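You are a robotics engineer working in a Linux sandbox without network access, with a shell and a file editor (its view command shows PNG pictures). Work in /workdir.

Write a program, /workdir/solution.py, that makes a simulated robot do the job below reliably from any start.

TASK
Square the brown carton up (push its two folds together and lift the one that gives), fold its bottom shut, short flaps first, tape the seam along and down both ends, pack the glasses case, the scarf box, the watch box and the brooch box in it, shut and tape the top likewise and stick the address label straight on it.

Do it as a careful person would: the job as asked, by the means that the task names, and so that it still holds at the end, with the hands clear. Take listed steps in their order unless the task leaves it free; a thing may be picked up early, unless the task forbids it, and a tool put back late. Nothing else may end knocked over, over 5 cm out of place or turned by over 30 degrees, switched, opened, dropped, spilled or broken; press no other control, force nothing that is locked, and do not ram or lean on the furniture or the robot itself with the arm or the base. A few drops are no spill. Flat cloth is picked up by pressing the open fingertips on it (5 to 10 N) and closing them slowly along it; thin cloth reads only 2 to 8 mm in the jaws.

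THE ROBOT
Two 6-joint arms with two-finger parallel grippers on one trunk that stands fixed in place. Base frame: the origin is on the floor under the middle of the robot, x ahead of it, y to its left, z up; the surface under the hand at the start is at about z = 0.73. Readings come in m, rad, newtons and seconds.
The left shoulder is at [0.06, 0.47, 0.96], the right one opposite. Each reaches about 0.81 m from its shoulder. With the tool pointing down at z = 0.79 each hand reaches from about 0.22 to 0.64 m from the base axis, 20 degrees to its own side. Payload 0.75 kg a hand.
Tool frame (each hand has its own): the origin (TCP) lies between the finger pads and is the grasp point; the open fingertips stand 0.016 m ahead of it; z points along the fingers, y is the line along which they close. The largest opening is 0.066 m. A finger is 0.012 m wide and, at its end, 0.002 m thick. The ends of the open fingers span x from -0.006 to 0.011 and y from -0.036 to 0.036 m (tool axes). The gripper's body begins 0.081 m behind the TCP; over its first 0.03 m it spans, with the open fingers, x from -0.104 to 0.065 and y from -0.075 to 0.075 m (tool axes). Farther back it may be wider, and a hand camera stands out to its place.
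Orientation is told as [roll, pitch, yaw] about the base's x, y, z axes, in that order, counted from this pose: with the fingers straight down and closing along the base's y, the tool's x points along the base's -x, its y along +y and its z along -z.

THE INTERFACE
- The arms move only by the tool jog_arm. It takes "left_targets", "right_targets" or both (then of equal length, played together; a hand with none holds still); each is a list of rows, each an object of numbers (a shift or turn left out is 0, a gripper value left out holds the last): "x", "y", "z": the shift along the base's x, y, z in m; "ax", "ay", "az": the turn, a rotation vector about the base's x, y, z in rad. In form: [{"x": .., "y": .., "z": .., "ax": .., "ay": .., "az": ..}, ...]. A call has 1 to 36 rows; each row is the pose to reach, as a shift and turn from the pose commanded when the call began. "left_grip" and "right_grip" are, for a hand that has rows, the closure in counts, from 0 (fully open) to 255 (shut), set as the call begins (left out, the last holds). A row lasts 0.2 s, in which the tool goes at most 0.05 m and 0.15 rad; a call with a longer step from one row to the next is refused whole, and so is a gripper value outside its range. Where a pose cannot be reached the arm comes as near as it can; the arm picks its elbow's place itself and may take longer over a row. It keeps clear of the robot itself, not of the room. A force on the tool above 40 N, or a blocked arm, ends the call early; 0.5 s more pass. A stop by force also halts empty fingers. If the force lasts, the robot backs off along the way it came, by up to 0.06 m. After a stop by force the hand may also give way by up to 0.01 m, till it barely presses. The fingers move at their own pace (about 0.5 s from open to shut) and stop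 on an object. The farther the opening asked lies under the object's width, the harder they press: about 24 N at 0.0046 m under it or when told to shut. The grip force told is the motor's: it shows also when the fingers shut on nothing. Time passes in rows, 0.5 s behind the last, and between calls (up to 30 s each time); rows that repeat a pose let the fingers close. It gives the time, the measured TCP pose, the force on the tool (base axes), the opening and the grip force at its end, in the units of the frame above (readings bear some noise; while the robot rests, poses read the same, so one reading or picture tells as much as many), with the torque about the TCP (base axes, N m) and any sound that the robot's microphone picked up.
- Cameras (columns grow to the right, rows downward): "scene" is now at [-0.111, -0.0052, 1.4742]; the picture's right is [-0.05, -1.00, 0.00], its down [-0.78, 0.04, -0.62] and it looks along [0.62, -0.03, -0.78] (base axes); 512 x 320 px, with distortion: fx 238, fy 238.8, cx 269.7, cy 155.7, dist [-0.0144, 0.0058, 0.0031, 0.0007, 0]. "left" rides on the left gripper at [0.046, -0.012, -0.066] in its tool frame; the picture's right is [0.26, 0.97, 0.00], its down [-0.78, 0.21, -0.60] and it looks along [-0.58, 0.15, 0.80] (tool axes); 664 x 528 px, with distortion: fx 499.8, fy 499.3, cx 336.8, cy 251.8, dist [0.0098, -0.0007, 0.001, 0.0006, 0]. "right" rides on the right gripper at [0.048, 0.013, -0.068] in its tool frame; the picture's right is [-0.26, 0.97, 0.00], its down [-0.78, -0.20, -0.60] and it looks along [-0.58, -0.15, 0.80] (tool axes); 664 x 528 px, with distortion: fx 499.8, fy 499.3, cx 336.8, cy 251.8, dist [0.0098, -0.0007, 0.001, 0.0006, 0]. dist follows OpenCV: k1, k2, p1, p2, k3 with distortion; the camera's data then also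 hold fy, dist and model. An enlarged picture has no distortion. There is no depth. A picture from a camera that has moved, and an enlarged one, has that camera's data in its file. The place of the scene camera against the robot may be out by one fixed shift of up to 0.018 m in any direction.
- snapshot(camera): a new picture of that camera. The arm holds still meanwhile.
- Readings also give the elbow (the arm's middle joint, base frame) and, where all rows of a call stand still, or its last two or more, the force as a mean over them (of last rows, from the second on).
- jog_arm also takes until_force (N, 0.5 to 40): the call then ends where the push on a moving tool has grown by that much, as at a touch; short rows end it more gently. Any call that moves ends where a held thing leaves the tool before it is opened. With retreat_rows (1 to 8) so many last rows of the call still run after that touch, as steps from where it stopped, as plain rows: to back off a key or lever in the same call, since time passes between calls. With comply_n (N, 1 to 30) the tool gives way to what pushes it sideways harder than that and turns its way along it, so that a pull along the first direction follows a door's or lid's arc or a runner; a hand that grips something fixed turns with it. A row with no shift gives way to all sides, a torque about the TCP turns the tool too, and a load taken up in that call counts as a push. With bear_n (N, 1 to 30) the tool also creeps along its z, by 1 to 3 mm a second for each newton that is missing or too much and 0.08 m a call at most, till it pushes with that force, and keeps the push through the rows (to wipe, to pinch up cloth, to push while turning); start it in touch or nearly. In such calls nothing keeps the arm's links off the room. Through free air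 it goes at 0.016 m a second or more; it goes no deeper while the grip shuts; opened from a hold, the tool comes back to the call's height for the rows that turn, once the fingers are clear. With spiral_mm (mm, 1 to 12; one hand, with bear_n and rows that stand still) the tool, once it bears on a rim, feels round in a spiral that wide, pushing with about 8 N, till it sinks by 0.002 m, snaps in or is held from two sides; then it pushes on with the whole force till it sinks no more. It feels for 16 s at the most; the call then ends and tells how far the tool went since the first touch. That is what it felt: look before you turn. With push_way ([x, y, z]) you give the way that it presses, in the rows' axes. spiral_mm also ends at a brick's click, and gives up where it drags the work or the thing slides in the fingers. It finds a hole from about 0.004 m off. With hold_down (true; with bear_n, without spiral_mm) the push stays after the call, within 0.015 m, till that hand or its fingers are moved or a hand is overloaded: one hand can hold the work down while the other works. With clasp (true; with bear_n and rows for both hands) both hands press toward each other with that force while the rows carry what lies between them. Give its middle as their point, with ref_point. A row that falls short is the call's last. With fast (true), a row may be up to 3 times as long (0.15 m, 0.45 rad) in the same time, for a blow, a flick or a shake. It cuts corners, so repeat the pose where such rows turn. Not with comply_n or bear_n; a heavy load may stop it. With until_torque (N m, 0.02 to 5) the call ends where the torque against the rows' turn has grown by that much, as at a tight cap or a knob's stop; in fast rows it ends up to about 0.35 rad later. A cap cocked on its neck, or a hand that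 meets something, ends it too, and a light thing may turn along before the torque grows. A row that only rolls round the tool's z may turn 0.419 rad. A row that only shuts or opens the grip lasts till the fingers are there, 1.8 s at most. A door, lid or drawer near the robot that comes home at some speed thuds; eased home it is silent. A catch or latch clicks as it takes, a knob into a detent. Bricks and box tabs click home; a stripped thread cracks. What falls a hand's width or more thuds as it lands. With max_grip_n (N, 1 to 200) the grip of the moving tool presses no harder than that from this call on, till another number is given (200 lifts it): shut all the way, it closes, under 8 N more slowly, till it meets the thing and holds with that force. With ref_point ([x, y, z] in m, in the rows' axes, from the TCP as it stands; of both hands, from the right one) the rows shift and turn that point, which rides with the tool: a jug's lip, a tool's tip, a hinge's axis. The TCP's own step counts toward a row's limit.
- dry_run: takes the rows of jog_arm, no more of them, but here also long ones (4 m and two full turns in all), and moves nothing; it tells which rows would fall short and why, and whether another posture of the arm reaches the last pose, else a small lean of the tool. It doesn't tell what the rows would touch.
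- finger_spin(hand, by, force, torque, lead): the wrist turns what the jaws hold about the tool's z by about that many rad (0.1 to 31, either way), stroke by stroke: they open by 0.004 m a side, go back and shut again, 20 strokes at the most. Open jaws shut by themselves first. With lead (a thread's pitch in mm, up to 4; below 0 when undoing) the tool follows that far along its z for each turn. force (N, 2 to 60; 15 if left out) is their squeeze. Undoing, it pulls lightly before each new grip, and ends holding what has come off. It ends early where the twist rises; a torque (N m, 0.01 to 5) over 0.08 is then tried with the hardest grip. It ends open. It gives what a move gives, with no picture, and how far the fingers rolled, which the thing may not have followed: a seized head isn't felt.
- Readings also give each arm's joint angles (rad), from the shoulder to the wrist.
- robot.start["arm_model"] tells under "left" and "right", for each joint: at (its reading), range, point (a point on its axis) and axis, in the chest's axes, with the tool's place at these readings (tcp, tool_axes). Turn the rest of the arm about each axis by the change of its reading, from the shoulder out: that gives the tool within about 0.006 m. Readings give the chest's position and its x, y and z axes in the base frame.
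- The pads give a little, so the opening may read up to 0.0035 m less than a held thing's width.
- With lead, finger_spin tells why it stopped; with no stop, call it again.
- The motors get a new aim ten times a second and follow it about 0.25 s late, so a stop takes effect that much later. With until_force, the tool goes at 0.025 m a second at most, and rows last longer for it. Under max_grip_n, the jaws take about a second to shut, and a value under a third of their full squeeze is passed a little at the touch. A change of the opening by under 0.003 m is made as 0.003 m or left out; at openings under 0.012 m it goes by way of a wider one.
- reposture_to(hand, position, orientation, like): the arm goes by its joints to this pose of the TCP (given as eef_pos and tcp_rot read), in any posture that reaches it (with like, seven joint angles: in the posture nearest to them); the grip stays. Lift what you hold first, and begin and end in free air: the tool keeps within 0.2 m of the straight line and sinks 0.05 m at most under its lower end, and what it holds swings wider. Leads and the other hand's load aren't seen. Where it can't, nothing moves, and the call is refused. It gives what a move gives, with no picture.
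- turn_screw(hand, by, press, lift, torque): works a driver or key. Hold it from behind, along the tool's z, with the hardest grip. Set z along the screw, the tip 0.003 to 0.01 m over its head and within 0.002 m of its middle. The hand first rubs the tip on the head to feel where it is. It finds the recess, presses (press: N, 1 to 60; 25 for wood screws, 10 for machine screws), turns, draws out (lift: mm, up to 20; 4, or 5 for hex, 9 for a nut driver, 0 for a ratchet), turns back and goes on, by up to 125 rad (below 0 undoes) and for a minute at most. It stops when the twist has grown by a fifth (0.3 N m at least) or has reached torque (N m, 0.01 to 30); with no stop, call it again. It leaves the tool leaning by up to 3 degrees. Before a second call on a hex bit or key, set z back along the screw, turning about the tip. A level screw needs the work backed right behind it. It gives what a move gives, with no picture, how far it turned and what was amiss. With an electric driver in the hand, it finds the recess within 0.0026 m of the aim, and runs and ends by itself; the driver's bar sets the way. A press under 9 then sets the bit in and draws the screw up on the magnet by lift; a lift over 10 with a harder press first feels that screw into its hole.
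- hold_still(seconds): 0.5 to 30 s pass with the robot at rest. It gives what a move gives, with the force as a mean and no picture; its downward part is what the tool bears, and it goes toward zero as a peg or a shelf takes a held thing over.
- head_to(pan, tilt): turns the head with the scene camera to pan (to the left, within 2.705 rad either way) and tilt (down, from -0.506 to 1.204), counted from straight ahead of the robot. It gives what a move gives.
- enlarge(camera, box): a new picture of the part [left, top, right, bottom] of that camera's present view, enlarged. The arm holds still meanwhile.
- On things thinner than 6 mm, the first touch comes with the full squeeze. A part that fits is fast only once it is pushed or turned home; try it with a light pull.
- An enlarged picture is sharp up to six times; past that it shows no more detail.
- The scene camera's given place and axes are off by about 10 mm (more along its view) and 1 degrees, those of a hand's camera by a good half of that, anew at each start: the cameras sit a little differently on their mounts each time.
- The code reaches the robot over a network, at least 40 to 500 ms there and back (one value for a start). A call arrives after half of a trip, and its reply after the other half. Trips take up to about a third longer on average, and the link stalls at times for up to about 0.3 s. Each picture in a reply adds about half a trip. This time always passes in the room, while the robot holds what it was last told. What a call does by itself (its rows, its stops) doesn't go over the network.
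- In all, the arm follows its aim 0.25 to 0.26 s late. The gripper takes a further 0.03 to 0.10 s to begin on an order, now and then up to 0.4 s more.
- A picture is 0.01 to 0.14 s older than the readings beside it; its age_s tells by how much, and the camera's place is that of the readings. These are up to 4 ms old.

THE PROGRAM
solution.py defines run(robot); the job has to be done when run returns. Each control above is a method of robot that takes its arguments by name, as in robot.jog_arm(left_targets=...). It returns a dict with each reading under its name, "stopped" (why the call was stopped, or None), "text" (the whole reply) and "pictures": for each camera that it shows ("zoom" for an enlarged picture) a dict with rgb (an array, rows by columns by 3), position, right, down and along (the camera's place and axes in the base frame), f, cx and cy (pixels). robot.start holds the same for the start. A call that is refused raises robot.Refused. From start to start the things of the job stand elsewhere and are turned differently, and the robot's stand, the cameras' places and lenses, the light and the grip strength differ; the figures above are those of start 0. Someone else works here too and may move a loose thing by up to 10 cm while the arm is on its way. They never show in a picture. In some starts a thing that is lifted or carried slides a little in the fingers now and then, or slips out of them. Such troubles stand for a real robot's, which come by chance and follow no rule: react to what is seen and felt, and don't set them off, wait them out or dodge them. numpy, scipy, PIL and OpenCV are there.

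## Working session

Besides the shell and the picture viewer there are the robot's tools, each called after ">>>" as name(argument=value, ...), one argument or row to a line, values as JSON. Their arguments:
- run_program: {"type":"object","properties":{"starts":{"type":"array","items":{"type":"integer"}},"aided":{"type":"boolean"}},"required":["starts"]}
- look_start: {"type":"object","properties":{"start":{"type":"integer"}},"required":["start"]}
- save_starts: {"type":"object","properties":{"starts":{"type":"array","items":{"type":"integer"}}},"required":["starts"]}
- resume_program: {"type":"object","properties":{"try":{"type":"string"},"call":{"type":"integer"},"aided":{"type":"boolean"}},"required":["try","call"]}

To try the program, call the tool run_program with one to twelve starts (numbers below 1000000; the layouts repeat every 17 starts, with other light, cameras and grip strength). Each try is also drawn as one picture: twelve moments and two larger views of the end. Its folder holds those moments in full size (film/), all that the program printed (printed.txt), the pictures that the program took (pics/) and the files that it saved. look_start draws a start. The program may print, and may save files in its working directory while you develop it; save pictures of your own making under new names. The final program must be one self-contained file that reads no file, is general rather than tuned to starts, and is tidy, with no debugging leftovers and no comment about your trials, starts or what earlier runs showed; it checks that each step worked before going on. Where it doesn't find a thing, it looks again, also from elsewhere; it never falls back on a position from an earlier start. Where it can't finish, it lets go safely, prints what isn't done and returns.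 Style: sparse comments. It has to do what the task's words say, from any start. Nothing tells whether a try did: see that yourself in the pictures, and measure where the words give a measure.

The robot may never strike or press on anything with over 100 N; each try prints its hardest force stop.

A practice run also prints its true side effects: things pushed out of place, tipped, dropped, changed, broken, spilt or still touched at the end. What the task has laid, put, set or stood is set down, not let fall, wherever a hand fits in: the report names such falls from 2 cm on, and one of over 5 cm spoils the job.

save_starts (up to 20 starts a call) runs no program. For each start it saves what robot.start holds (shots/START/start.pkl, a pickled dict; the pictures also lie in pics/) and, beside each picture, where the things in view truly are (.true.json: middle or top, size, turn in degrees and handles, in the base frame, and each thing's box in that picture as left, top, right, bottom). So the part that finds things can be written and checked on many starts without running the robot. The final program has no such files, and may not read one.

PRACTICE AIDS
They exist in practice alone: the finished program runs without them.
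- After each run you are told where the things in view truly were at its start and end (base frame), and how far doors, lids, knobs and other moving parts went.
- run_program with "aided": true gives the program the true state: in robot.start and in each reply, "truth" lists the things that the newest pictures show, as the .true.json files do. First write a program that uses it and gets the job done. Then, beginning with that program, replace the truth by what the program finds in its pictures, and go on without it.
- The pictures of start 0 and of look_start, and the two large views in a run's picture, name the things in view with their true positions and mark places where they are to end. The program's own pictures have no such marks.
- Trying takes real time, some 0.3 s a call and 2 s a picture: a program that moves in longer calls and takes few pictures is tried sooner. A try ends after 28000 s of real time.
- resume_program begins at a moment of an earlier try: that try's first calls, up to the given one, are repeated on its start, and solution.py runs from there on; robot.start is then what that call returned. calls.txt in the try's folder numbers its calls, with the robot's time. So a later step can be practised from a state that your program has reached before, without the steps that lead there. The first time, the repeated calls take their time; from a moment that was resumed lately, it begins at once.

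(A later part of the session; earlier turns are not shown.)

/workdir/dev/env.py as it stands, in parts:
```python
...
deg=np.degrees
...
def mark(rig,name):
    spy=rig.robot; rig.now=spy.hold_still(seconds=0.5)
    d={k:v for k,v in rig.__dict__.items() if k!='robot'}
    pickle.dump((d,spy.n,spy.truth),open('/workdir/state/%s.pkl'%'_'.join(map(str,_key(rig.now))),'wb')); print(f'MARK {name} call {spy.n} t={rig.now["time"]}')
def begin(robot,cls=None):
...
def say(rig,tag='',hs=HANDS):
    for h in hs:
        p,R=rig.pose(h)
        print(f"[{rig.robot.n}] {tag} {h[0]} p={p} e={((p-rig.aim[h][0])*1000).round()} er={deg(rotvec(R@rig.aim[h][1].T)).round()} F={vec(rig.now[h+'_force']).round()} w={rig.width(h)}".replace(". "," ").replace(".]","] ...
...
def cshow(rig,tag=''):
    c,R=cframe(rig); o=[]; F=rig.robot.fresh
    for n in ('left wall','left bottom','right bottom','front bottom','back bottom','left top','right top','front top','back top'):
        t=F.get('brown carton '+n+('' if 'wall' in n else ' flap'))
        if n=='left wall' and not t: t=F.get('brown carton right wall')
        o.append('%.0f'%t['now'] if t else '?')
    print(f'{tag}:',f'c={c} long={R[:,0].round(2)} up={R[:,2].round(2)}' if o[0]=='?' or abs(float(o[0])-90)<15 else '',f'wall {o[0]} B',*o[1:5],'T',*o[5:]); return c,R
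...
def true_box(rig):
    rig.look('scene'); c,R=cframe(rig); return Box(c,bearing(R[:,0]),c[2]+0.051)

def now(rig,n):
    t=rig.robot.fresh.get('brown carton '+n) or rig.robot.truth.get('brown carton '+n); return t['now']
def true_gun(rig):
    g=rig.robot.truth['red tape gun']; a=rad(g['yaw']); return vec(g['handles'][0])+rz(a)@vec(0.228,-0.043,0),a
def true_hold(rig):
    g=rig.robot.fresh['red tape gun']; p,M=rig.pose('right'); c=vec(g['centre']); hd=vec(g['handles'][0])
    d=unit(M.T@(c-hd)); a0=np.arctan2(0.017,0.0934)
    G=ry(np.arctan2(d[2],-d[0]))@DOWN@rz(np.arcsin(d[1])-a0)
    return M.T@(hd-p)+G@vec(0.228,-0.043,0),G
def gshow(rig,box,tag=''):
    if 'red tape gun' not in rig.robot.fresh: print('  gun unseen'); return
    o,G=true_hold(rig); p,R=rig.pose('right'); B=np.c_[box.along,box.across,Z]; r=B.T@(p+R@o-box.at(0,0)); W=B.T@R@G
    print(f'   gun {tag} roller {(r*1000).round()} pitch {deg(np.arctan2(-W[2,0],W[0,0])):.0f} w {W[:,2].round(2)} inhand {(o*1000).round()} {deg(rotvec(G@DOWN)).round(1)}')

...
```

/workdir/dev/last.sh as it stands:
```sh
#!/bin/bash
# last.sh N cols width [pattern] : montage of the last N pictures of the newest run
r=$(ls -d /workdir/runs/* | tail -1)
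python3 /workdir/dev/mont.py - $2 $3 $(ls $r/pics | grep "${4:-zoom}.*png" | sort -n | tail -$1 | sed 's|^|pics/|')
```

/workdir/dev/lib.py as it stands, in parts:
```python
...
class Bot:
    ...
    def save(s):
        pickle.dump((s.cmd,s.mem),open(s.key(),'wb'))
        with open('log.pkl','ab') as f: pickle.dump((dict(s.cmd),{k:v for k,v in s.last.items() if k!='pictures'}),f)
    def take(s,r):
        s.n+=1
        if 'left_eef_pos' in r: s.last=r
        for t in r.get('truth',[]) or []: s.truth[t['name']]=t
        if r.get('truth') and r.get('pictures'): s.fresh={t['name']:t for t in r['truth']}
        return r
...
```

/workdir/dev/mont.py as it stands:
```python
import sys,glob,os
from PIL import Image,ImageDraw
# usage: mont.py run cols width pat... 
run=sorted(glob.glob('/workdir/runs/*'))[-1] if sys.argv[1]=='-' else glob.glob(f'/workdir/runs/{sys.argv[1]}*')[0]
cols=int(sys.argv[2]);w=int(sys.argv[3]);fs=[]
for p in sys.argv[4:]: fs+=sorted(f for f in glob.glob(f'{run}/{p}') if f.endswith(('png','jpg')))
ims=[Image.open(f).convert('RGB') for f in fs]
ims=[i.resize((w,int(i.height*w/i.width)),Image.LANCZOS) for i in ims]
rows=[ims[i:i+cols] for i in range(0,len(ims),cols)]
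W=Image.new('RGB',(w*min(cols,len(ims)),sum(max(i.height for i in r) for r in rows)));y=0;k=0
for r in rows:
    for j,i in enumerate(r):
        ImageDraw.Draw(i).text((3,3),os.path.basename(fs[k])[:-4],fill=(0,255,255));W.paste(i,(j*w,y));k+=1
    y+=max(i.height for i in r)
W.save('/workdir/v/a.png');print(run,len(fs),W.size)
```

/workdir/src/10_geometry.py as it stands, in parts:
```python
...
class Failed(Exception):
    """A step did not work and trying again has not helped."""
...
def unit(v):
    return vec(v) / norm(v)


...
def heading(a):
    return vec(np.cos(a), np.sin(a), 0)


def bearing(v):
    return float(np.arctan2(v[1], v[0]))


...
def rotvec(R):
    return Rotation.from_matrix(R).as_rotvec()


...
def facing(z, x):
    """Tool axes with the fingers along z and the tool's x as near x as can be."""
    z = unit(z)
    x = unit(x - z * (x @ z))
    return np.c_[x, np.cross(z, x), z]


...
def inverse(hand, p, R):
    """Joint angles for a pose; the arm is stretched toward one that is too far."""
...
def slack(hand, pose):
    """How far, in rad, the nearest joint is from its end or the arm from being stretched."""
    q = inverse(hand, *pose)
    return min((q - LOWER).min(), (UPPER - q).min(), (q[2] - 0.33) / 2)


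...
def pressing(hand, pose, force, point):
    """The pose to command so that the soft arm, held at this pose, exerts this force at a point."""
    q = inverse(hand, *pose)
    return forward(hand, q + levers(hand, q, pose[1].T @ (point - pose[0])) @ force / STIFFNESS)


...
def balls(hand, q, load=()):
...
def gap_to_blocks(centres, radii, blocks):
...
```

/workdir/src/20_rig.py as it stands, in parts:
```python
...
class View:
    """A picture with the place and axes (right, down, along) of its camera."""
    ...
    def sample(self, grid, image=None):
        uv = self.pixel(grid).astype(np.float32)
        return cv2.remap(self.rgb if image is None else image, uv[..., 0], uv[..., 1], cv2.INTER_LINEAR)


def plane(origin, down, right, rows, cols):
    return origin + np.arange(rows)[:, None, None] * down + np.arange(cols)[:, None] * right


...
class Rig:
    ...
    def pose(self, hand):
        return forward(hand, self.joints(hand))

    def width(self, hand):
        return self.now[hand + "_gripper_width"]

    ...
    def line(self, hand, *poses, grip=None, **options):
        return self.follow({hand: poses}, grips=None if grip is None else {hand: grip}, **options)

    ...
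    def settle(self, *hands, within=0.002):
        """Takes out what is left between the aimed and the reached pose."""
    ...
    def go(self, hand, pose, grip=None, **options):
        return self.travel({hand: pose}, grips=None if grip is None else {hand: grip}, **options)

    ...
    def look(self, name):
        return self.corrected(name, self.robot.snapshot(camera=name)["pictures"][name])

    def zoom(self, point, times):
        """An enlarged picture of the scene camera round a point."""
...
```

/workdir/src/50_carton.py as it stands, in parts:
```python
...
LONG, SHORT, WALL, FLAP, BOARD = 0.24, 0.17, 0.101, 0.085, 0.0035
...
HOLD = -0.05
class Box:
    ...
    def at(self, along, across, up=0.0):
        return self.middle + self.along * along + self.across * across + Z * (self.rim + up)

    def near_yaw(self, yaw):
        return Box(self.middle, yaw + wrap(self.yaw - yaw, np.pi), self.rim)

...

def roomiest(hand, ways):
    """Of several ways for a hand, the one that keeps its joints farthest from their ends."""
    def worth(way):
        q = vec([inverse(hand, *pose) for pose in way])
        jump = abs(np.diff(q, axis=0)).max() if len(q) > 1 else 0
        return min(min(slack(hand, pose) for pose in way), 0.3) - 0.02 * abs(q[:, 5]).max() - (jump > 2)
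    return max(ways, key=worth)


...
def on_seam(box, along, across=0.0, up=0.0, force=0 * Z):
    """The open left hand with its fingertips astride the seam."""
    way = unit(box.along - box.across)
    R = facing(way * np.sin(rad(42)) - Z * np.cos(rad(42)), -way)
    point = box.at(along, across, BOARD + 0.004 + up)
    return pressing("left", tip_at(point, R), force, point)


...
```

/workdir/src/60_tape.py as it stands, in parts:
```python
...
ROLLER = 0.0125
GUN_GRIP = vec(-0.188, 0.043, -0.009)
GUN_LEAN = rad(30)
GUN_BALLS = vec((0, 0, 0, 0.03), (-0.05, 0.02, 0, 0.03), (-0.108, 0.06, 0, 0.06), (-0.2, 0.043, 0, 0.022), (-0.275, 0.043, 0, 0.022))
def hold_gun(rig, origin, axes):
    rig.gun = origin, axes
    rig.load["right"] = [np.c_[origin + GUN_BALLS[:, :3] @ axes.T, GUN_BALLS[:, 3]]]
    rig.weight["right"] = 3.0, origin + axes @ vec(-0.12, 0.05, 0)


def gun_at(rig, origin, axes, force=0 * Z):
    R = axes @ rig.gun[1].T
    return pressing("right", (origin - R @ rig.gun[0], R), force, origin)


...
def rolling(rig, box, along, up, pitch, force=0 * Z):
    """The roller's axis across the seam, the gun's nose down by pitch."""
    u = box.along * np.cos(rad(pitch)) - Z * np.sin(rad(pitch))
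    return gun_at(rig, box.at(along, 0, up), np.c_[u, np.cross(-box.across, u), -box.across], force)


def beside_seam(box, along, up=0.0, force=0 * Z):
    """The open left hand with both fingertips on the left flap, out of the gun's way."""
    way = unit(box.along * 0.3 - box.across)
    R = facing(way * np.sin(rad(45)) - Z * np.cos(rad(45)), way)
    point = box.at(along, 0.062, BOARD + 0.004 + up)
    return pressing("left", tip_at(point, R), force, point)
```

View /workdir/v/a.png

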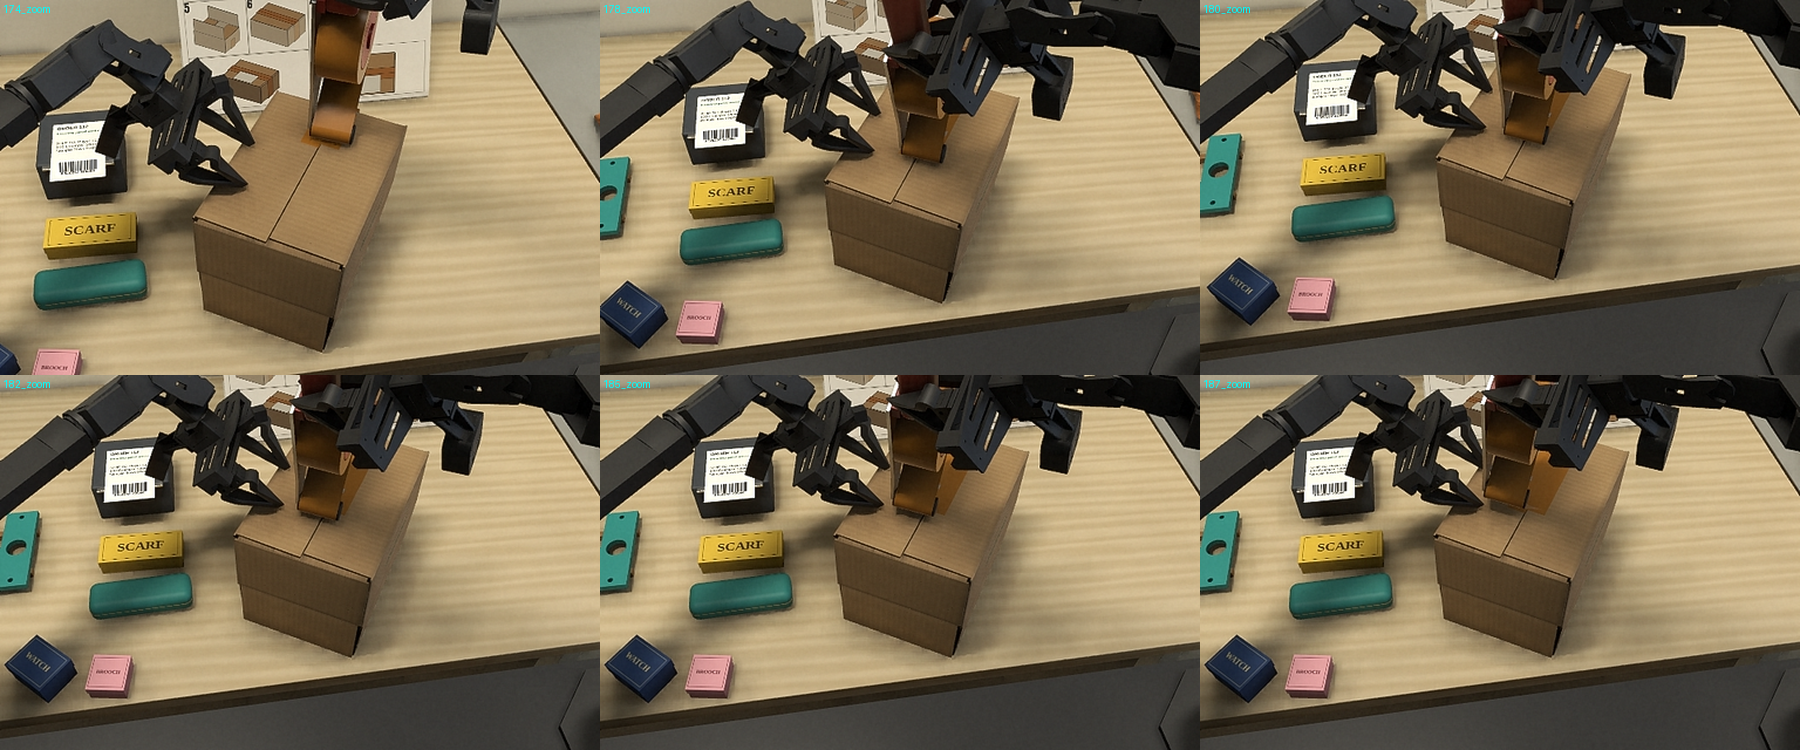

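```bash
cd /workdir && head -8 runs/036_start1/printed.txt; cat > /tmp/t.py <<'E'
import sys; sys.path.insert(0,'/workdir/dev')
from env import *
import json
class R_: pass
rig=R_(); rig.load={}; rig.weight={}
def path(prof):
    K=[(.15,.03,92),(.15,-.05,92),(.135,-.05,92),(.135,.0,92)]+[(a,.016,p) for a,p in zip((.11,.05,0,-.06,-.11),prof)]+[(-.145,0,45),(-.135,-.06,42),(-.135,-.06,75)]
    return vec(K)
for flip in (0,1):
  R=ry(-rad(34))@DOWN@rz(np.pi*flip); hold_gun(rig,R.T@(-GUN_GRIP),R.T)
  b=Box((.415,-.175),rad(-32),.917); print(vec([inverse('right',*rolling(rig,b,*k)) for k in path((90,85,80,70,55))]).round(2).T)
R=ry(-GUN_LEAN)@DOWN@rz(np.pi)
for k in range(17):
    ts=[t for f in glob.glob(f'/workdir/shots/{k}/pics/*.true.json') for t in json.load(open(f))['things'] if 'gun' in t['name']]
    if not ts: print(k,'unseen'); continue
    t=ts[0]
    a=rad(t['yaw']); o=vec(t['handles'][0])+rz(a)@vec(.228,-.043,0); P=(o+rz(a)@GUN_GRIP,rz(a)@R)
    print(k,t['handles'][0],t['yaw'],'slack %.2f'%slack('right',P),inverse('right',*P).round(1),inverse('right',P[0]+Z*.09,P[1]).round(1))
import pickle
print(pickle.load(open('shots/0/start.pkl','rb'))['arm_model']['right'])
E
python3 /tmp/t.py
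```

```text
resumed, mismatch 0.2
[0.815 1.181 0.196 0.668 1.344 2.106] [ 1.042  0.807  0.896  0.297  0.751 -0.448]
left off: c=[ 0.414 -0.177  0.866] long=[-0.85  0.53  0.  ] up=[ 0.  0. -1.] wall 92 B 90 90 90 90 T 0 ? ? ?
[136] l p=[ 0.401 -0.037 0.992] e=[3 2 5] er=[-0 -0 0] F=[ 4 -6 -0] w=0.0659
[136] r p=[ 0.464 -0.192 1.126] e=[ 2 -2 12] er=[ 0 -2 -0] F=[3 1 4] w=0.0222
left on: c=[ 0.415 -0.175  0.866] long=[-0.85  0.53  0.  ] up=[-0.  0. -1.] wall 92 B 90 90 90 90 T 0 ? ? ?
[139] l p=[ 0.426 -0.094 0.929] e=[-1 -6 21] er=[-3 -0 0] F=[-3 2 14] w=0.0658
[139] r p=[ 0.464 -0.193 1.128] e=[ 2 -2 13] er=[ 0 -3 -0] F=[3 0 3] w=0.0222
[[ 0.12  0.12  0.14  0.14  0.2   0.37  0.57  0.93  1.36  1.59  1.59  1.11]
 [ 0.31  0.33  0.29  0.27  0.17 -0.02 -0.15 -0.25 -0.18 -0.02  0.09 -0.19]
 [ 1.2   1.44  1.5   1.36  1.44  1.68  1.82  1.94  1.96  1.94  2.06  2.13]
 [ 0.84  0.97  0.98  0.89  0.84  0.75  0.52 -0.29 -1.08 -1.31 -1.5  -0.81]
 [ 1.08  0.92  0.89  0.98  0.94  0.74  0.57  0.45  0.72  0.94  0.93  0.31]
 [ 2.07  1.83  1.82  1.98  2.02  2.08  2.29  3.06 -2.51 -2.3  -2.05 -2.52]]
[[ 0.12  0.12  0.14  0.14  0.2   0.37  0.57  0.93  1.36  1.59  1.59  1.11]
 [ 0.31  0.33  0.29  0.27  0.17 -0.02 -0.15 -0.25 -0.18 -0.02  0.09 -0.19]
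 [ 1.2   1.44  1.5   1.36  1.44  1.68  1.82  1.94  1.96  1.94  2.06  2.13]
 [ 0.84  0.97  0.98  0.89  0.84  0.75  0.52 -0.29 -1.08 -1.31 -1.5  -0.81]
 [ 1.08  0.92  0.89  0.98  0.94  0.74  0.57  0.45  0.72  0.94  0.93  0.31]
 [-1.07 -1.31 -1.32 -1.16 -1.12 -1.06 -0.85 -0.08  0.64  0.84  1.09  0.62]]
0 [0.402, -0.55, 0.759] 17.0 slack 0.15 [-0.3  0.5  2.3  1.7  0.3  0.8] [-0.3  0.2  2.3  0.9  0.4  1.7]
1 [0.362, -0.599, 0.759] 10.0 slack 0.19 [-0.5  0.4  2.4  1.8  0.3  0.7] [-0.5  0.1  2.4  1.   0.4  1.6]
2 unseen
3 unseen
4 unseen
5 unseen
6 unseen
7 unseen
8 unseen
9 unseen
10 unseen
11 unseen
12 unseen
13 unseen
14 unseen
15 unseen
16 unseen
{'at': [0.47892, 0.31294, 0.0, 1.42419, -0.00087, 1.42157, 0.47438], 'range': [[-3.05433, 3.05433], [-1.81514, 1.22173], [0.0, 0.0], [0.03491, 3.10669], [-3.05433, 3.05433], [-1.8326, 2.19911], [-3.05433, 3.05433]], 'point': [[0.06, -0.47, -0.048], [0.06, -0.47, 0.0], [0.06, -0.47, 0.0], [0.1922, -0.4013, 0.2671], [0.3673, -0.3104, 0.234], [0.4548, -0.265, 0.2174], [0.4533, -0.2659, 0.1127]], 'axis': [[0.0, 0.0, 1.0], [-0.4608, 0.8875, 0.0], [0.0, 0.0, 0.0], [-0.4608, 0.8875, 0.0], [0.8752, 0.4545, -0.1656], [-0.461, 0.8874, -0.0009], [-0.0148, -0.0087, -0.9999]], 'slides': [False, False, False, False, False, False, False], 'tcp': [0.4519, -0.2667, 0.0177], 'tool_axes': [[-0.9999, -0.0039, 0.0141], [-0.004, 1.0, -0.0087], [-0.014, -0.0087, -0.9999]]}
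```

```bash
cd /workdir && ls shots/2/pics; python3 - <<'E'
import json,glob
for k in (0,2,3,7):
    print(k,[ (f[-20:-10],[t['name'] for t in json.load(open(f))['things'] if 'carton' not in t['name']]) for f in sorted(glob.glob(f'/workdir/shots/{k}/pics/*.true.json'))])
E
python3 - <<'E'
from PIL import Image,ImageDraw
W=Image.new('RGB',(4*440,5*275))
for k in range(17):
    im=Image.open(f'/workdir/shots/{k}/pics/000_scene.png').convert('RGB').crop((100,20,512,278)).resize((440,275),Image.LANCZOS); ImageDraw.Draw(im).text((3,3),str(k),fill=(0,255,255)); W.paste(im,(k%4*440,k//4*275))
W.save('/workdir/v/a.png')
E
```

```text
000_left.json
000_left.png
000_left.true.json
000_right.json
000_right.png
000_right.true.json
000_scene.json
000_scene.png
000_scene.true.json
0 [('s/000_left', ['glasses case', 'scarf box', 'watch box', 'brooch box', 'address label', 'red tape gun']), ('/000_right', ['glasses case', 'scarf box', 'watch box', 'brooch box', 'address label', 'red tape gun']), ('/000_scene', ['glasses case', 'scarf box', 'watch box', 'brooch box', 'address label', 'red tape gun'])]
2 [('s/000_left', ['glasses case', 'scarf box', 'watch box', 'brooch box', 'address label', 'phone bridge']), ('/000_right', ['glasses case', 'scarf box', 'watch box', 'brooch box', 'address label', 'phone bridge']), ('/000_scene', ['glasses case', 'scarf box', 'watch box', 'brooch box', 'address label', 'phone bridge'])]
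3 [('s/000_left', ['glasses case', 'scarf box', 'watch box', 'brooch box', 'address label', 'phone bridge', 'light bar']), ('/000_right', ['glasses case', 'scarf box', 'watch box', 'brooch box', 'address label', 'phone bridge', 'light bar']), ('/000_scene', ['glasses case', 'scarf box', 'watch box', 'brooch box', 'address label', 'phone bridge', 'light bar'])]
7 [('s/000_left', ['glasses case', 'scarf box', 'watch box', 'brooch box', 'address label', 'label feeder', 'phone bridge', 'light bar']), ('/000_right', ['glasses case', 'scarf box', 'watch box', 'brooch box', 'address label', 'label feeder', 'phone bridge', 'light bar']), ('/000_scene', ['glasses case', 'scarf box', 'watch box', 'brooch box', 'address label', 'label feeder', 'phone bridge', 'light bar'])]
```

View /workdir/v/a.png

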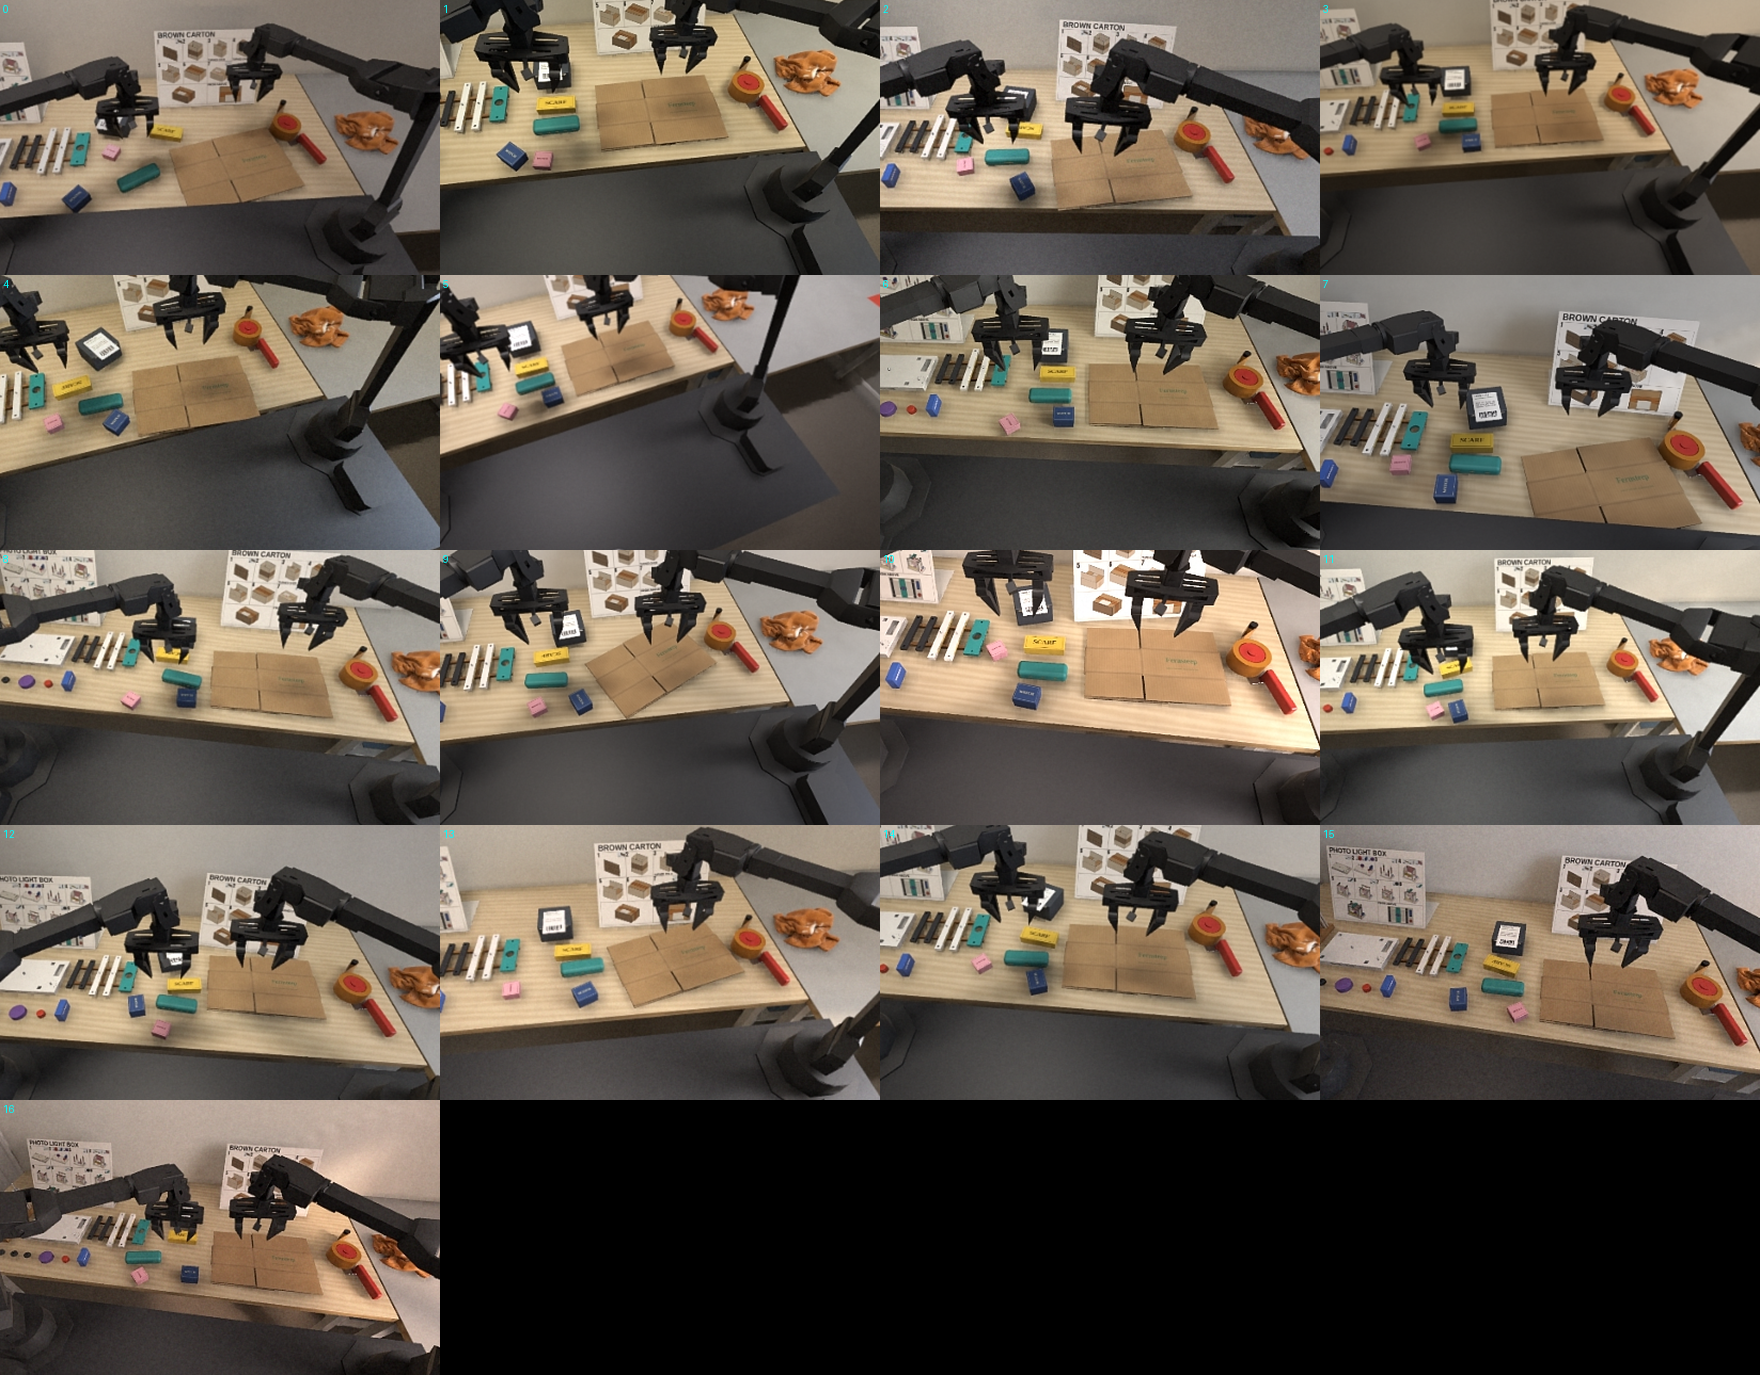

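```bash
cd /workdir && cat > /tmp/t.py <<'E'
import sys; sys.path.insert(0,'/workdir/dev')
from env import *
ims=[]
for k in range(17):
    s=pickle.load(open(f'shots/{k}/start.pkl','rb')); v=View(s['pictures']['scene'])
    g=plane(vec(.75,-.3,.78),-X*.002,-Y*.002,330,250); im=v.sample(g); f=im.astype(float)+5
    m=((f[...,0]>2.2*f[...,1])&(f[...,0]>2.0*f[...,2])&(f[...,1]<1.35*f[...,2])&(f[...,0]>60)).astype(np.uint8)
    n,l,st,ce=cv2.connectedComponentsWithStats(m); o=np.argsort(-st[1:,4])[:2]+1
    P=sorted([g[l==i].mean(0) for i in o],key=lambda p:p[0]); yaw=bearing(P[1]-P[0])-np.arctan2(.017,.12)
    grip=P[1]+rz(yaw)@vec(-.08,-.017,-.03); out=[]
    for lean in (0,20,33):
        R=rz(yaw)@ry(-rad(lean))@DOWN@rz(np.pi); q=inverse('right',grip,R)
        out.append('%s gap %.3f'%(q.round(1)[1:],gap_to_blocks(*balls('right',q),[ROOM['platform'],ROOM['right base']])[0]))
    print(k,'grip',grip[:2].round(2),'yaw %.0f'%deg(yaw),*out)
E
python3 /tmp/t.py | sed 's/  */ /g'
```

```text
0 grip [ 0.45 -0.47] yaw 14 [0.5 1.9 0. 0.7 2.9] gap 0.178 [0.5 2.2 0.6 0.2 2.3] gap 0.150 [0.5 2.3 2.4 0.3 0.4] gap 0.138
1 grip [ 0.41 -0.55] yaw 7 [0.5 2. 0. 0.6 2.8] gap 0.136 [0.4 2.3 0.9 0.2 1.8] gap 0.107 [0.4 2.4 2.3 0.4 0.4] gap 0.095
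2 grip [ 0.46 -0.47] yaw 7 [0.6 1.9 0. 0.7 3. ] gap 0.187 [0.5 2.2 0.3 0.2 2.7] gap 0.158 [0.5 2.3 2.7 0.2 0.3] gap 0.146
3 grip [ 0.48 -0.57] yaw 8 [0.6 1.8 0. 0.8 2.8] gap 0.201 [0.5 2. 0.5 0.3 2.2] gap 0.172 [0.5 2.2 1.9 0.3 0.8] gap 0.160
4 grip [ 0.49 -0.48] yaw 2 [0.6 1.8 0. 0.7 3.1] gap 0.208 [0.5 2.1 0.1 0.2 3. ] gap 0.178 [0.5 2.2 2.9 0.2 0.2] gap 0.166
5 grip [ 0.48 -0.57] yaw 4 [0.6 1.8 0. 0.8 2.8] gap 0.200 [0.5 2. 0.5 0.3 2.3] gap 0.170 [0.5 2.2 2. 0.2 0.8] gap 0.158
6 grip [ 0.5 -0.61] yaw 6 [0.7 1.6 0. 0.8 2.7] gap 0.199 [0.6 1.9 0.4 0.4 2.3] gap 0.193 [0.6 2. 1.5 0.3 1.2] gap 0.179
7 grip [ 0.36 -0.51] yaw 15 [0.4 2.3 0. 0.5 2.8] gap 0.084 [0.3 2.5 1.7 0.2 1. ] gap 0.056 [0.4 2.6 2.4 0.5 0.1] gap 0.044
8 grip [ 0.46 -0.59] yaw 4 [0.6 1.8 0. 0.7 2.8] gap 0.181 [0.5 2.1 0.6 0.3 2.2] gap 0.152 [0.5 2.2 2. 0.3 0.7] gap 0.140
9 grip [ 0.47 -0.51] yaw 8 [0.6 1.8 0. 0.7 2.9] gap 0.198 [0.5 2.1 0.5 0.2 2.4] gap 0.169 [0.5 2.2 2.3 0.2 0.6] gap 0.157
10 grip [ 0.48 -0.52] yaw 10 [0.6 1.8 0. 0.7 2.9] gap 0.206 [0.5 2.1 0.5 0.3 2.4] gap 0.177 [0.5 2.2 2.1 0.2 0.7] gap 0.165
11 grip [ 0.44 -0.54] yaw 4 [0.5 1.9 0. 0.7 2.9] gap 0.166 [0.5 2.2 0.6 0.2 2.3] gap 0.137 [0.5 2.3 2.4 0.3 0.4] gap 0.125
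12 grip [ 0.42 -0.6 ] yaw 3 [0.5 2. 0. 0.6 2.8] gap 0.141 [0.4 2.2 0.8 0.2 1.9] gap 0.111 [0.5 2.4 2.1 0.3 0.5] gap 0.099
13 grip [ 0.46 -0.56] yaw 4 [0.6 1.9 0. 0.7 2.9] gap 0.180 [0.5 2.1 0.5 0.2 2.3] gap 0.151 [0.5 2.3 2.2 0.3 0.6] gap 0.138
14 grip [ 0.49 -0.46] yaw 5 [0.6 1.8 0. 0.7 3.1] gap 0.209 [0.5 2.1 0.1 0.2 2.9] gap 0.179 [0.5 2.2 2.8 0.2 0.2] gap 0.167
15 grip [ 0.42 -0.58] yaw 5 [0.5 2. 0. 0.6 2.8] gap 0.140 [0.4 2.2 0.8 0.2 1.9] gap 0.111 [0.5 2.4 2.2 0.3 0.5] gap 0.099
16 grip [ 0.46 -0.59] yaw 6 [0.6 1.8 0. 0.7 2.7] gap 0.178 [0.5 2.1 0.6 0.3 2.1] gap 0.149 [0.5 2.2 1.9 0.3 0.8] gap 0.137
```

```bash
cd /workdir && python3 - <<'E'
p='/workdir/src/60_tape.py'; s=open(p).read()
old=s[s.index('def gun_at'):s.index('def beside_seam')]
new='''def gun_grasp(origin, yaw):
    """The hand on the lying gun's handle, and lifted off it."""
    point = origin + rz(yaw) @ GUN_GRIP
    return roomiest("right", [[(point + Z * up, rz(yaw + rad(skew) + np.pi) @ DOWN) for up in (0, 0.15)] for skew in (0, -4, 4, -8, 8)], 0.12)


def fetch_gun(rig, origin, yaw):
    """The gun's nose sinks as it is lifted, until the handle rests against the gripper's body."""
    (p, R), above = gun_grasp(origin, yaw)
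    rig.go("right", (p + Z * 0.08, R), grip=0.055)
    rig.line("right", (p + Z * 0.015, R), speed=0.02)
    rig.settle("right")
    rig.line("right", (p, R), speed=0.01)
    rig.grip("right", 0, max_grip_n=200)
    axes = ry(-GUN_DROOP) @ DOWN @ rz(np.pi)
    hold_gun(rig, axes.T @ -GUN_GRIP, axes.T)
    rig.line("right", above, speed=0.02)


def rolling(rig, box, along, up, pitch, twist=0.0, ahead=0.0, press=0.0):
    """The roller's axis across the seam and the gun's nose down by pitch, when its load twists it in the jaws."""
    u = box.along * np.cos(rad(pitch)) - Z * np.sin(rad(pitch))
    axes, point = np.c_[u, np.cross(-box.across, u), -box.across], box.at(along, 0, up)
    grip, axes = point + axes @ GUN_GRIP, axes @ rz(-rad(twist))
    R = axes @ rig.gun[1].T
    return pressing("right", (grip - axes @ GUN_GRIP - R @ rig.gun[0], R), box.along * ahead - Z * press, point)


'''
s=s.replace(old,new).replace("GUN_LEAN = rad(30)","GUN_DROOP = rad(29)"); open(p,'w').write(s)
p='/workdir/src/50_carton.py'; s=open(p).read()
s=s.replace("def roomiest(hand, ways):","def roomiest(hand, ways, enough=0.3):").replace("for pose in way), 0.3) - 0.02 * abs(q[:, 5]).max() - (jump > 2)","for pose in way), enough) - (jump > 2) - 0.02 * abs(q[:, 5]).max() * (enough > 0.2)")
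open(p,'w').write(s)
p='/workdir/dev/env.py'; s=open(p).read()
old=s[s.index('def true_hold'):s.index('def gshow')]
new='''FL=rz(np.pi)
def true_hold(rig):
    g=rig.robot.fresh['red tape gun']; p,M=rig.pose('right'); M=M@FL; c=vec(g['centre']); hd=vec(g['handles'][0])
    d=unit(M.T@(c-hd)); a0=np.arctan2(0.017,0.0934)
    G=ry(np.arctan2(d[2],-d[0]))@DOWN@rz(np.arcsin(d[1])-a0)
    return FL@(M.T@(hd-p)+G@vec(0.228,-0.043,0)),FL@G
'''
s=s.replace(old,new).replace("deg(rotvec(G@DOWN))","deg(rotvec(FL@G@DOWN))"); open(p,'w').write(s)
E
cat > dev/step.py <<'E'
from env import *
def run(robot):
    rig=begin(robot); rig.verbose=1
    box=true_box(rig).near_yaw(0)
    fetch_gun(rig,*true_gun(rig)); say(rig,'',['right']); print(rig.gun[0])
    rig.look('scene'); gshow(rig,box)
    rig.go('right',rolling(rig,box,0.16,0.05,90)); rig.settle('right')
    rig.zoom(box.at(0.12,0,0.1),2); gshow(rig,box); say(rig,'',['right']); hold_gun(rig,*true_hold(rig))
    rig.look('right'); mark(rig,'gun')
    E=LONG/2+BOARD+ROLLER; T=BOARD+ROLLER
    def step(tag,*ks,speed=0.008):
        why=rig.line('right',*[rolling(rig,box,*k) for k in ks],speed=speed,swing=0.06,rest=1)
        rig.zoom(box.at(ks[-1][0],0,0.0),2); gshow(rig,box,tag); print('      F',vec(rig.now['right_force']).round(),'e',((rig.pose('right')[0]-rig.aim['right'][0])*1000).round(),rig.width('right'))
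        if why: raise Failed(why)
    rig.line('right',rolling(rig,box,E+.025,.03,90),rolling(rig,box,E+.025,-.06,90),speed=.02); rig.settle('right')
    step('touch',(E,-.06,90),(E,-.06,90,3,-2))
    step('up',(E,-.03,90,3,-2,-2),(E,0,90,3,-2,-2))
    step('edge',(E-.002,T-.004,90,3,-2,-2),(E-ROLLER,T+.002,90,4,-2,0),(E-.04,T,88,5,-2,2))
    step('top',(0.04,T,85,5,-2,3))
    rig.line('left',on_seam(box,HOLD),on_seam(box,HOLD-.01,.02,.03),on_seam(box,HOLD-.03,.1,.05),speed=.015)
    rig.go('left',beside_seam(box,-.03,.04)); rig.settle('left'); rig.line('left',beside_seam(box,-.03),beside_seam(box,-.03,0,-Z*8),speed=.01,rest=1)
    mark(rig,'beside')
    step('top',(-0.03,T,75,5,-2,3),(-.1,T,60,5,-2,3))
    step('edge',(-E+ROLLER,T,52,5,-2,2),(-E-.003,T-.005,47,5,-2,2),(-E-.003,-.015,44,4,-1,3))
    step('down',(-E,-.06,42,2,1,3))
    mark(rig,'down')
    step('cut',(-E,-.06,60,0,1,2))
    step('cut',(-E,-.06,75,0,1,2))
E
```

```text
(no output)
```

>>> resume_program(
  try="034_start1",
  call=107,
  aided=true,
)

```text
start 1: the program ran to its end; ended at 325 s after 41 calls; force stops 0; side effects: carton back bottom is still touched; tape gun is still touched; picture: runs/037_start1/film.png
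truly, at the start (base frame, m): brown carton middle [0.437, -0.145, 0.732], turned -90.0 degrees; glasses case middle [0.403, 0.105, 0.748], turned -89.0 degrees; brown carton inside top [0.392, -0.145, 0.818], turned -90.0 degrees; scarf box middle [0.487, 0.105, 0.745], turned -92.0 degrees; watch box middle [0.303, 0.233, 0.75], turned -132.0 degrees; brooch box middle [0.282, 0.145, 0.744], turned -100.0 degrees; address label middle [0.6, 0.115, 0.805], turned -90.0 degrees; brown carton back bottom flap middle [0.343, -0.315, 0.742], turned to 0.0 degrees (shut 90.0, open 0.0); brown carton back wall middle [0.437, -0.315, 0.742], turned to 178.0 degrees (shut 90.0, open 0.0); brown carton front bottom flap middle [0.343, -0.145, 0.732], turned to 0.0 degrees (shut 90.0, open 0.0); brown carton left bottom flap middle [0.347, -0.11, 0.739], turned to 0.0 degrees (shut 90.0, open 0.0); brown carton left wall middle [0.437, -0.11, 0.739], turned to 2.0 degrees (shut 90.0, open 0.0); brown carton back top flap middle [0.531, -0.315, 0.742], turned to 0.0 degrees (shut 90.0, open 0.0); brown carton front top flap middle [0.531, -0.145, 0.732], turned to 0.0 degrees (shut 90.0, open 0.0); brown carton left top flap middle [0.527, -0.11, 0.739], turned to 0.0 degrees (shut 90.0, open 0.0); red tape gun middle [0.451, -0.566, 0.759], turned 10.0 degrees
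truly, at the end (base frame, m): brown carton middle [0.374, -0.246, 0.866], turned -33.0 degrees; glasses case middle [0.403, 0.105, 0.748], turned -89.0 degrees; scarf box middle [0.487, 0.105, 0.745], turned -92.0 degrees; watch box middle [0.303, 0.233, 0.75], turned -132.0 degrees; brooch box middle [0.282, 0.145, 0.744], turned -100.0 degrees; address label middle [0.6, 0.115, 0.805], turned -90.0 degrees; brown carton back bottom flap middle [0.439, -0.132, 0.917], turned to 90.3 degrees (shut 90.0, open 0.0); brown carton back wall middle [0.462, -0.096, 0.866], turned to 87.9 degrees (shut 90.0, open 0.0); red tape gun middle [0.293, -0.102, 1.013], turned -39.0 degrees; brown carton left bottom flap middle [0.353, -0.127, 0.913], turned to 90.1 degrees (shut 90.0, open 0.0); brown carton front bottom flap middle [0.397, -0.209, 0.917], turned to 90.2 degrees (shut 90.0, open 0.0); brown carton left wall middle [0.315, -0.105, 0.866], turned to 92.1 degrees (shut 90.0, open 0.0); brown carton back top flap middle [0.459, -0.1, 0.773], turned to 6.4 degrees (shut 90.0, open 0.0); brown carton left top flap middle [0.315, -0.105, 0.776], turned to 0.0 degrees (shut 90.0, open 0.0); brown carton front top flap middle [0.374, -0.246, 0.773], turned to 0.1 degrees (shut 90.0, open 0.0); label feeder middle [0.626, 0.115, 0.767], turned -90.0 degrees
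truly, parts that move: brown carton back bottom flap turns from 90 (shut) to 0 (open) degrees: 0 at the start, -1.3 to 90.3 on the way, 90.3 at the end; brown carton back wall turns from 90 (shut) to 0 (open) degrees: 178 at the start, 87.9 to 178 on the way, 87.9 at the end; brown carton front bottom flap turns from 90 (shut) to 0 (open) degrees: 0 at the start, -1.4 to 90.3 on the way, 90.2 at the end; brown carton left bottom flap turns from 90 (shut) to 0 (open) degrees: 0 at the start, 0 to 90.1 on the way, 90.1 at the end; brown carton left wall turns from 90 (shut) to 0 (open) degrees: 2 at the start, 2 to 92.1 on the way, 92.1 at the end; brown carton back top flap turns from 90 (shut) to 0 (open) degrees: 0 at the start, -3.3 to 6.4 on the way, 6.4 at the end; brown carton front top flap turns from 90 (shut) to 0 (open) degrees: 0 at the start, 0 to 8.6 on the way, 0.1 at the end; brown carton left top flap turns from 90 (shut) to 0 (open) degrees: 0 at the start, 0 to 0 on the way, 0 at the end
resumed, mismatch 0.5
[113] r p=[ 0.399 -0.592 0.897] e=[-2 0 -3] er=[ 0 0 -0] F=[ 0 -0 -7] w=0.0217
[0.169 0.043 0.083]
   gun  roller [ 348. -285. -132.] pitch 50 w [0.48 0.42 0.77] inhand [160.  38. 110.] [-0.9 39.5 -2.5]
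   gun  roller [176.  47.  54.] pitch 87 w [-0.01 -0.96 -0.29] inhand [146.  31. 122.] [-0.8 45.5 -2. ]
[120] r p=[ 0.595 -0.277 1.158] e=[ 3 -2 3] er=[ 0 -1 -0] F=[ 9 2 -1] w=0.0217
MARK gun call 122 t=271.3
   gun touch roller [127.  -2. -57.] pitch 92 w [ 0.02 -1.   -0.01] inhand [146.  29. 122.] [-1.2 45.7 -2.8]
      F [-3. -3. -6.] e [  4. -10.   0.] 0.0217
   gun up roller [125.   6.  10.] pitch 92 w [ 0.01 -1.   -0.03] inhand [145.  28. 124.] [-1.4 46.  -3.2]
      F [-4. -2. -6.] e [  4. -10.   2.] 0.0216
   [130]>> heard: rip
   gun edge roller [66.  3. 21.] pitch 94 w [ 0.01 -1.   -0.01] inhand [147.  28. 123.] [-1.3 45.8 -3. ]
      F [7. 2. 2.] e [ 0. -2.  5.] 0.0217
   [132]>> heard: rip, rip
   gun top roller [13.  2. 20.] pitch 91 w [ 0. -1. -0.] inhand [147.  27. 123.] [-1.4 45.5 -3.5]
      F [6. 1. 3.] e [ 1. -2.  8.] 0.0217
MARK beside call 137 t=301.9
   [138]>> heard: rip, rip, rip, rip
   gun top roller [-117.    1.   15.] pitch 64 w [ 0.02 -1.   -0.01] inhand [147.  29. 123.] [-1.4 45.6 -3.4]
      F [-1. -3.  3.] e [ 8. -4. 13.] 0.0217
   gun edge roller [-158.   -6.  -33.] pitch 49 w [-0.01 -1.    0.01] inhand [148.  32. 124.] [-1.1 45.7 -2.6]
      F [-0.  0. -2.] e [ 5. -1.  3.] 0.0216
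   gun down roller [-146.   -5.  -73.] pitch 46 w [-0.01 -1.    0.  ] inhand [147.  37. 123.] [-0.4 45.8 -1. ]
      F [-1.  1. -1.] e [-2.  2.  4.] 0.0216
MARK down call 144 t=318.6
   gun cut roller [-171.   -3.  -63.] pitch 67 w [ 0.01 -1.   -0.  ] inhand [147.  52. 117.] [ 1.4 44.3  3.6]
      F [-6.  8.  1.] e [-15.   8.  10.] 0.0217
   gun cut roller [-188.   -1.  -45.] pitch 84 w [ 0.01 -1.    0.  ] inhand [150.  55. 112.] [ 1.7 42.5  4.4]
      F [-8.  2.  4.] e [-22.  14.  21.] 0.0218
```

```bash
cd /workdir && dev/last.sh 6 3 600
```

```text
/workdir/runs/037_start1 6 (1800, 750)
```

View /workdir/v/a.png

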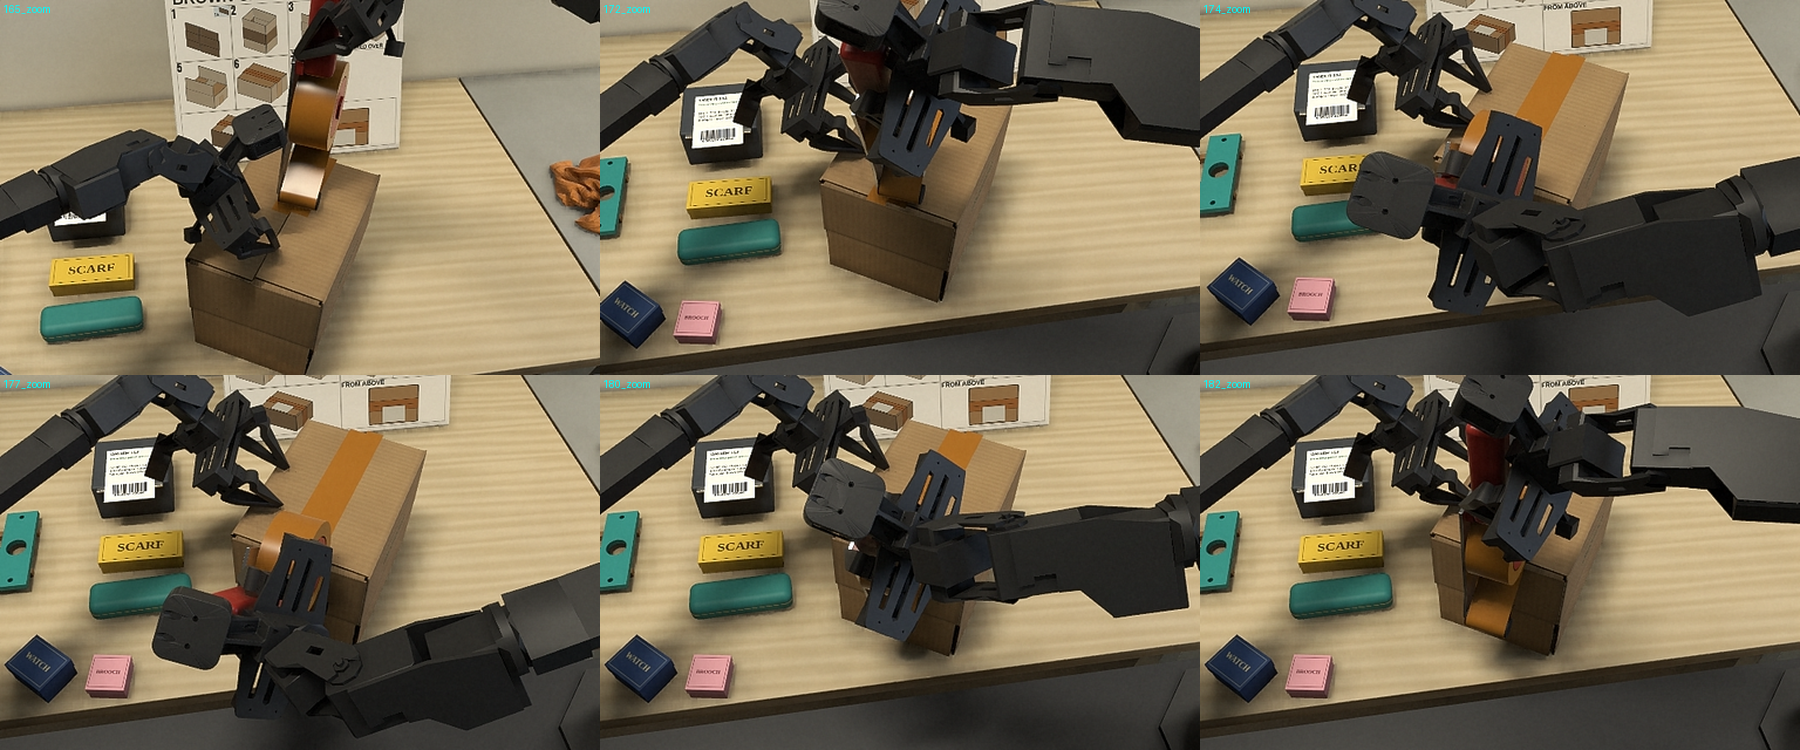

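```bash
cd /workdir && cat >> src/20_rig.py <<'E'

    def peer(self, hand, target, places):
        """A picture of a point from the first of these camera places that the hand can take."""
        for place in places:
            poses = [(place - R @ self.mount[hand][0], R) for R in (facing(target - place, heading(a) + 0.01 * Z) @ self.mount[hand][1].T
                                                                    for a in np.linspace(0, 2 * np.pi, 24, endpoint=False))]
            poses.sort(key=lambda pose: abs(inverse(hand, *pose)[5]) * 0.05 - min(slack(hand, pose), 0.25))
            for pose in poses[:12]:
                if slack(hand, pose) > 0.05 and gap_to_blocks(*balls(hand, inverse(hand, *pose)), list(self.blocks.values()))[0] > 0.02:
                    self.go(hand, pose)
                    return self.look(hand)
        return None
E
cat > dev/step.py <<'E'
from env import *
def run(robot):
    rig=begin(robot); rig.verbose=1
    box=true_box(rig).near_yaw(0)
    rig.line('left',beside_seam(box,-.03),beside_seam(box,-.03,.05))
    rig.blocks['clutter'][5]=.78
    rig.peer('left',box.at(-.13,0,-.03),[box.at(-.17,.2,.06),box.at(-.17,.22,.1)])
    E=LONG/2+BOARD+ROLLER; T=BOARD+ROLLER
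    def step(tag,*ks,speed=0.008):
        why=rig.line('right',*[rolling(rig,box,*k) for k in ks],speed=speed,swing=0.06,rest=1)
        rig.look('left'); gshow(rig,box,tag); print('      F',vec(rig.now['right_force']).round(),'e',((rig.pose('right')[0]-rig.aim['right'][0])*1000).round(),rig.width('right'))
        if why: raise Failed(why)
    step('in',(-E+.005,-.05,42,0,0,0))
    step('in',(-E+.005,-.04,60,0,0,0))
    step('out',(-E-.03,-.04,60,0,0,0))
    step('out',(-E-.05,-.04,90,0,0,0))
    step('out',(-E-.05,.02,105,0,0,0))
    cshow(rig)
E
```

```text
(no output)
```

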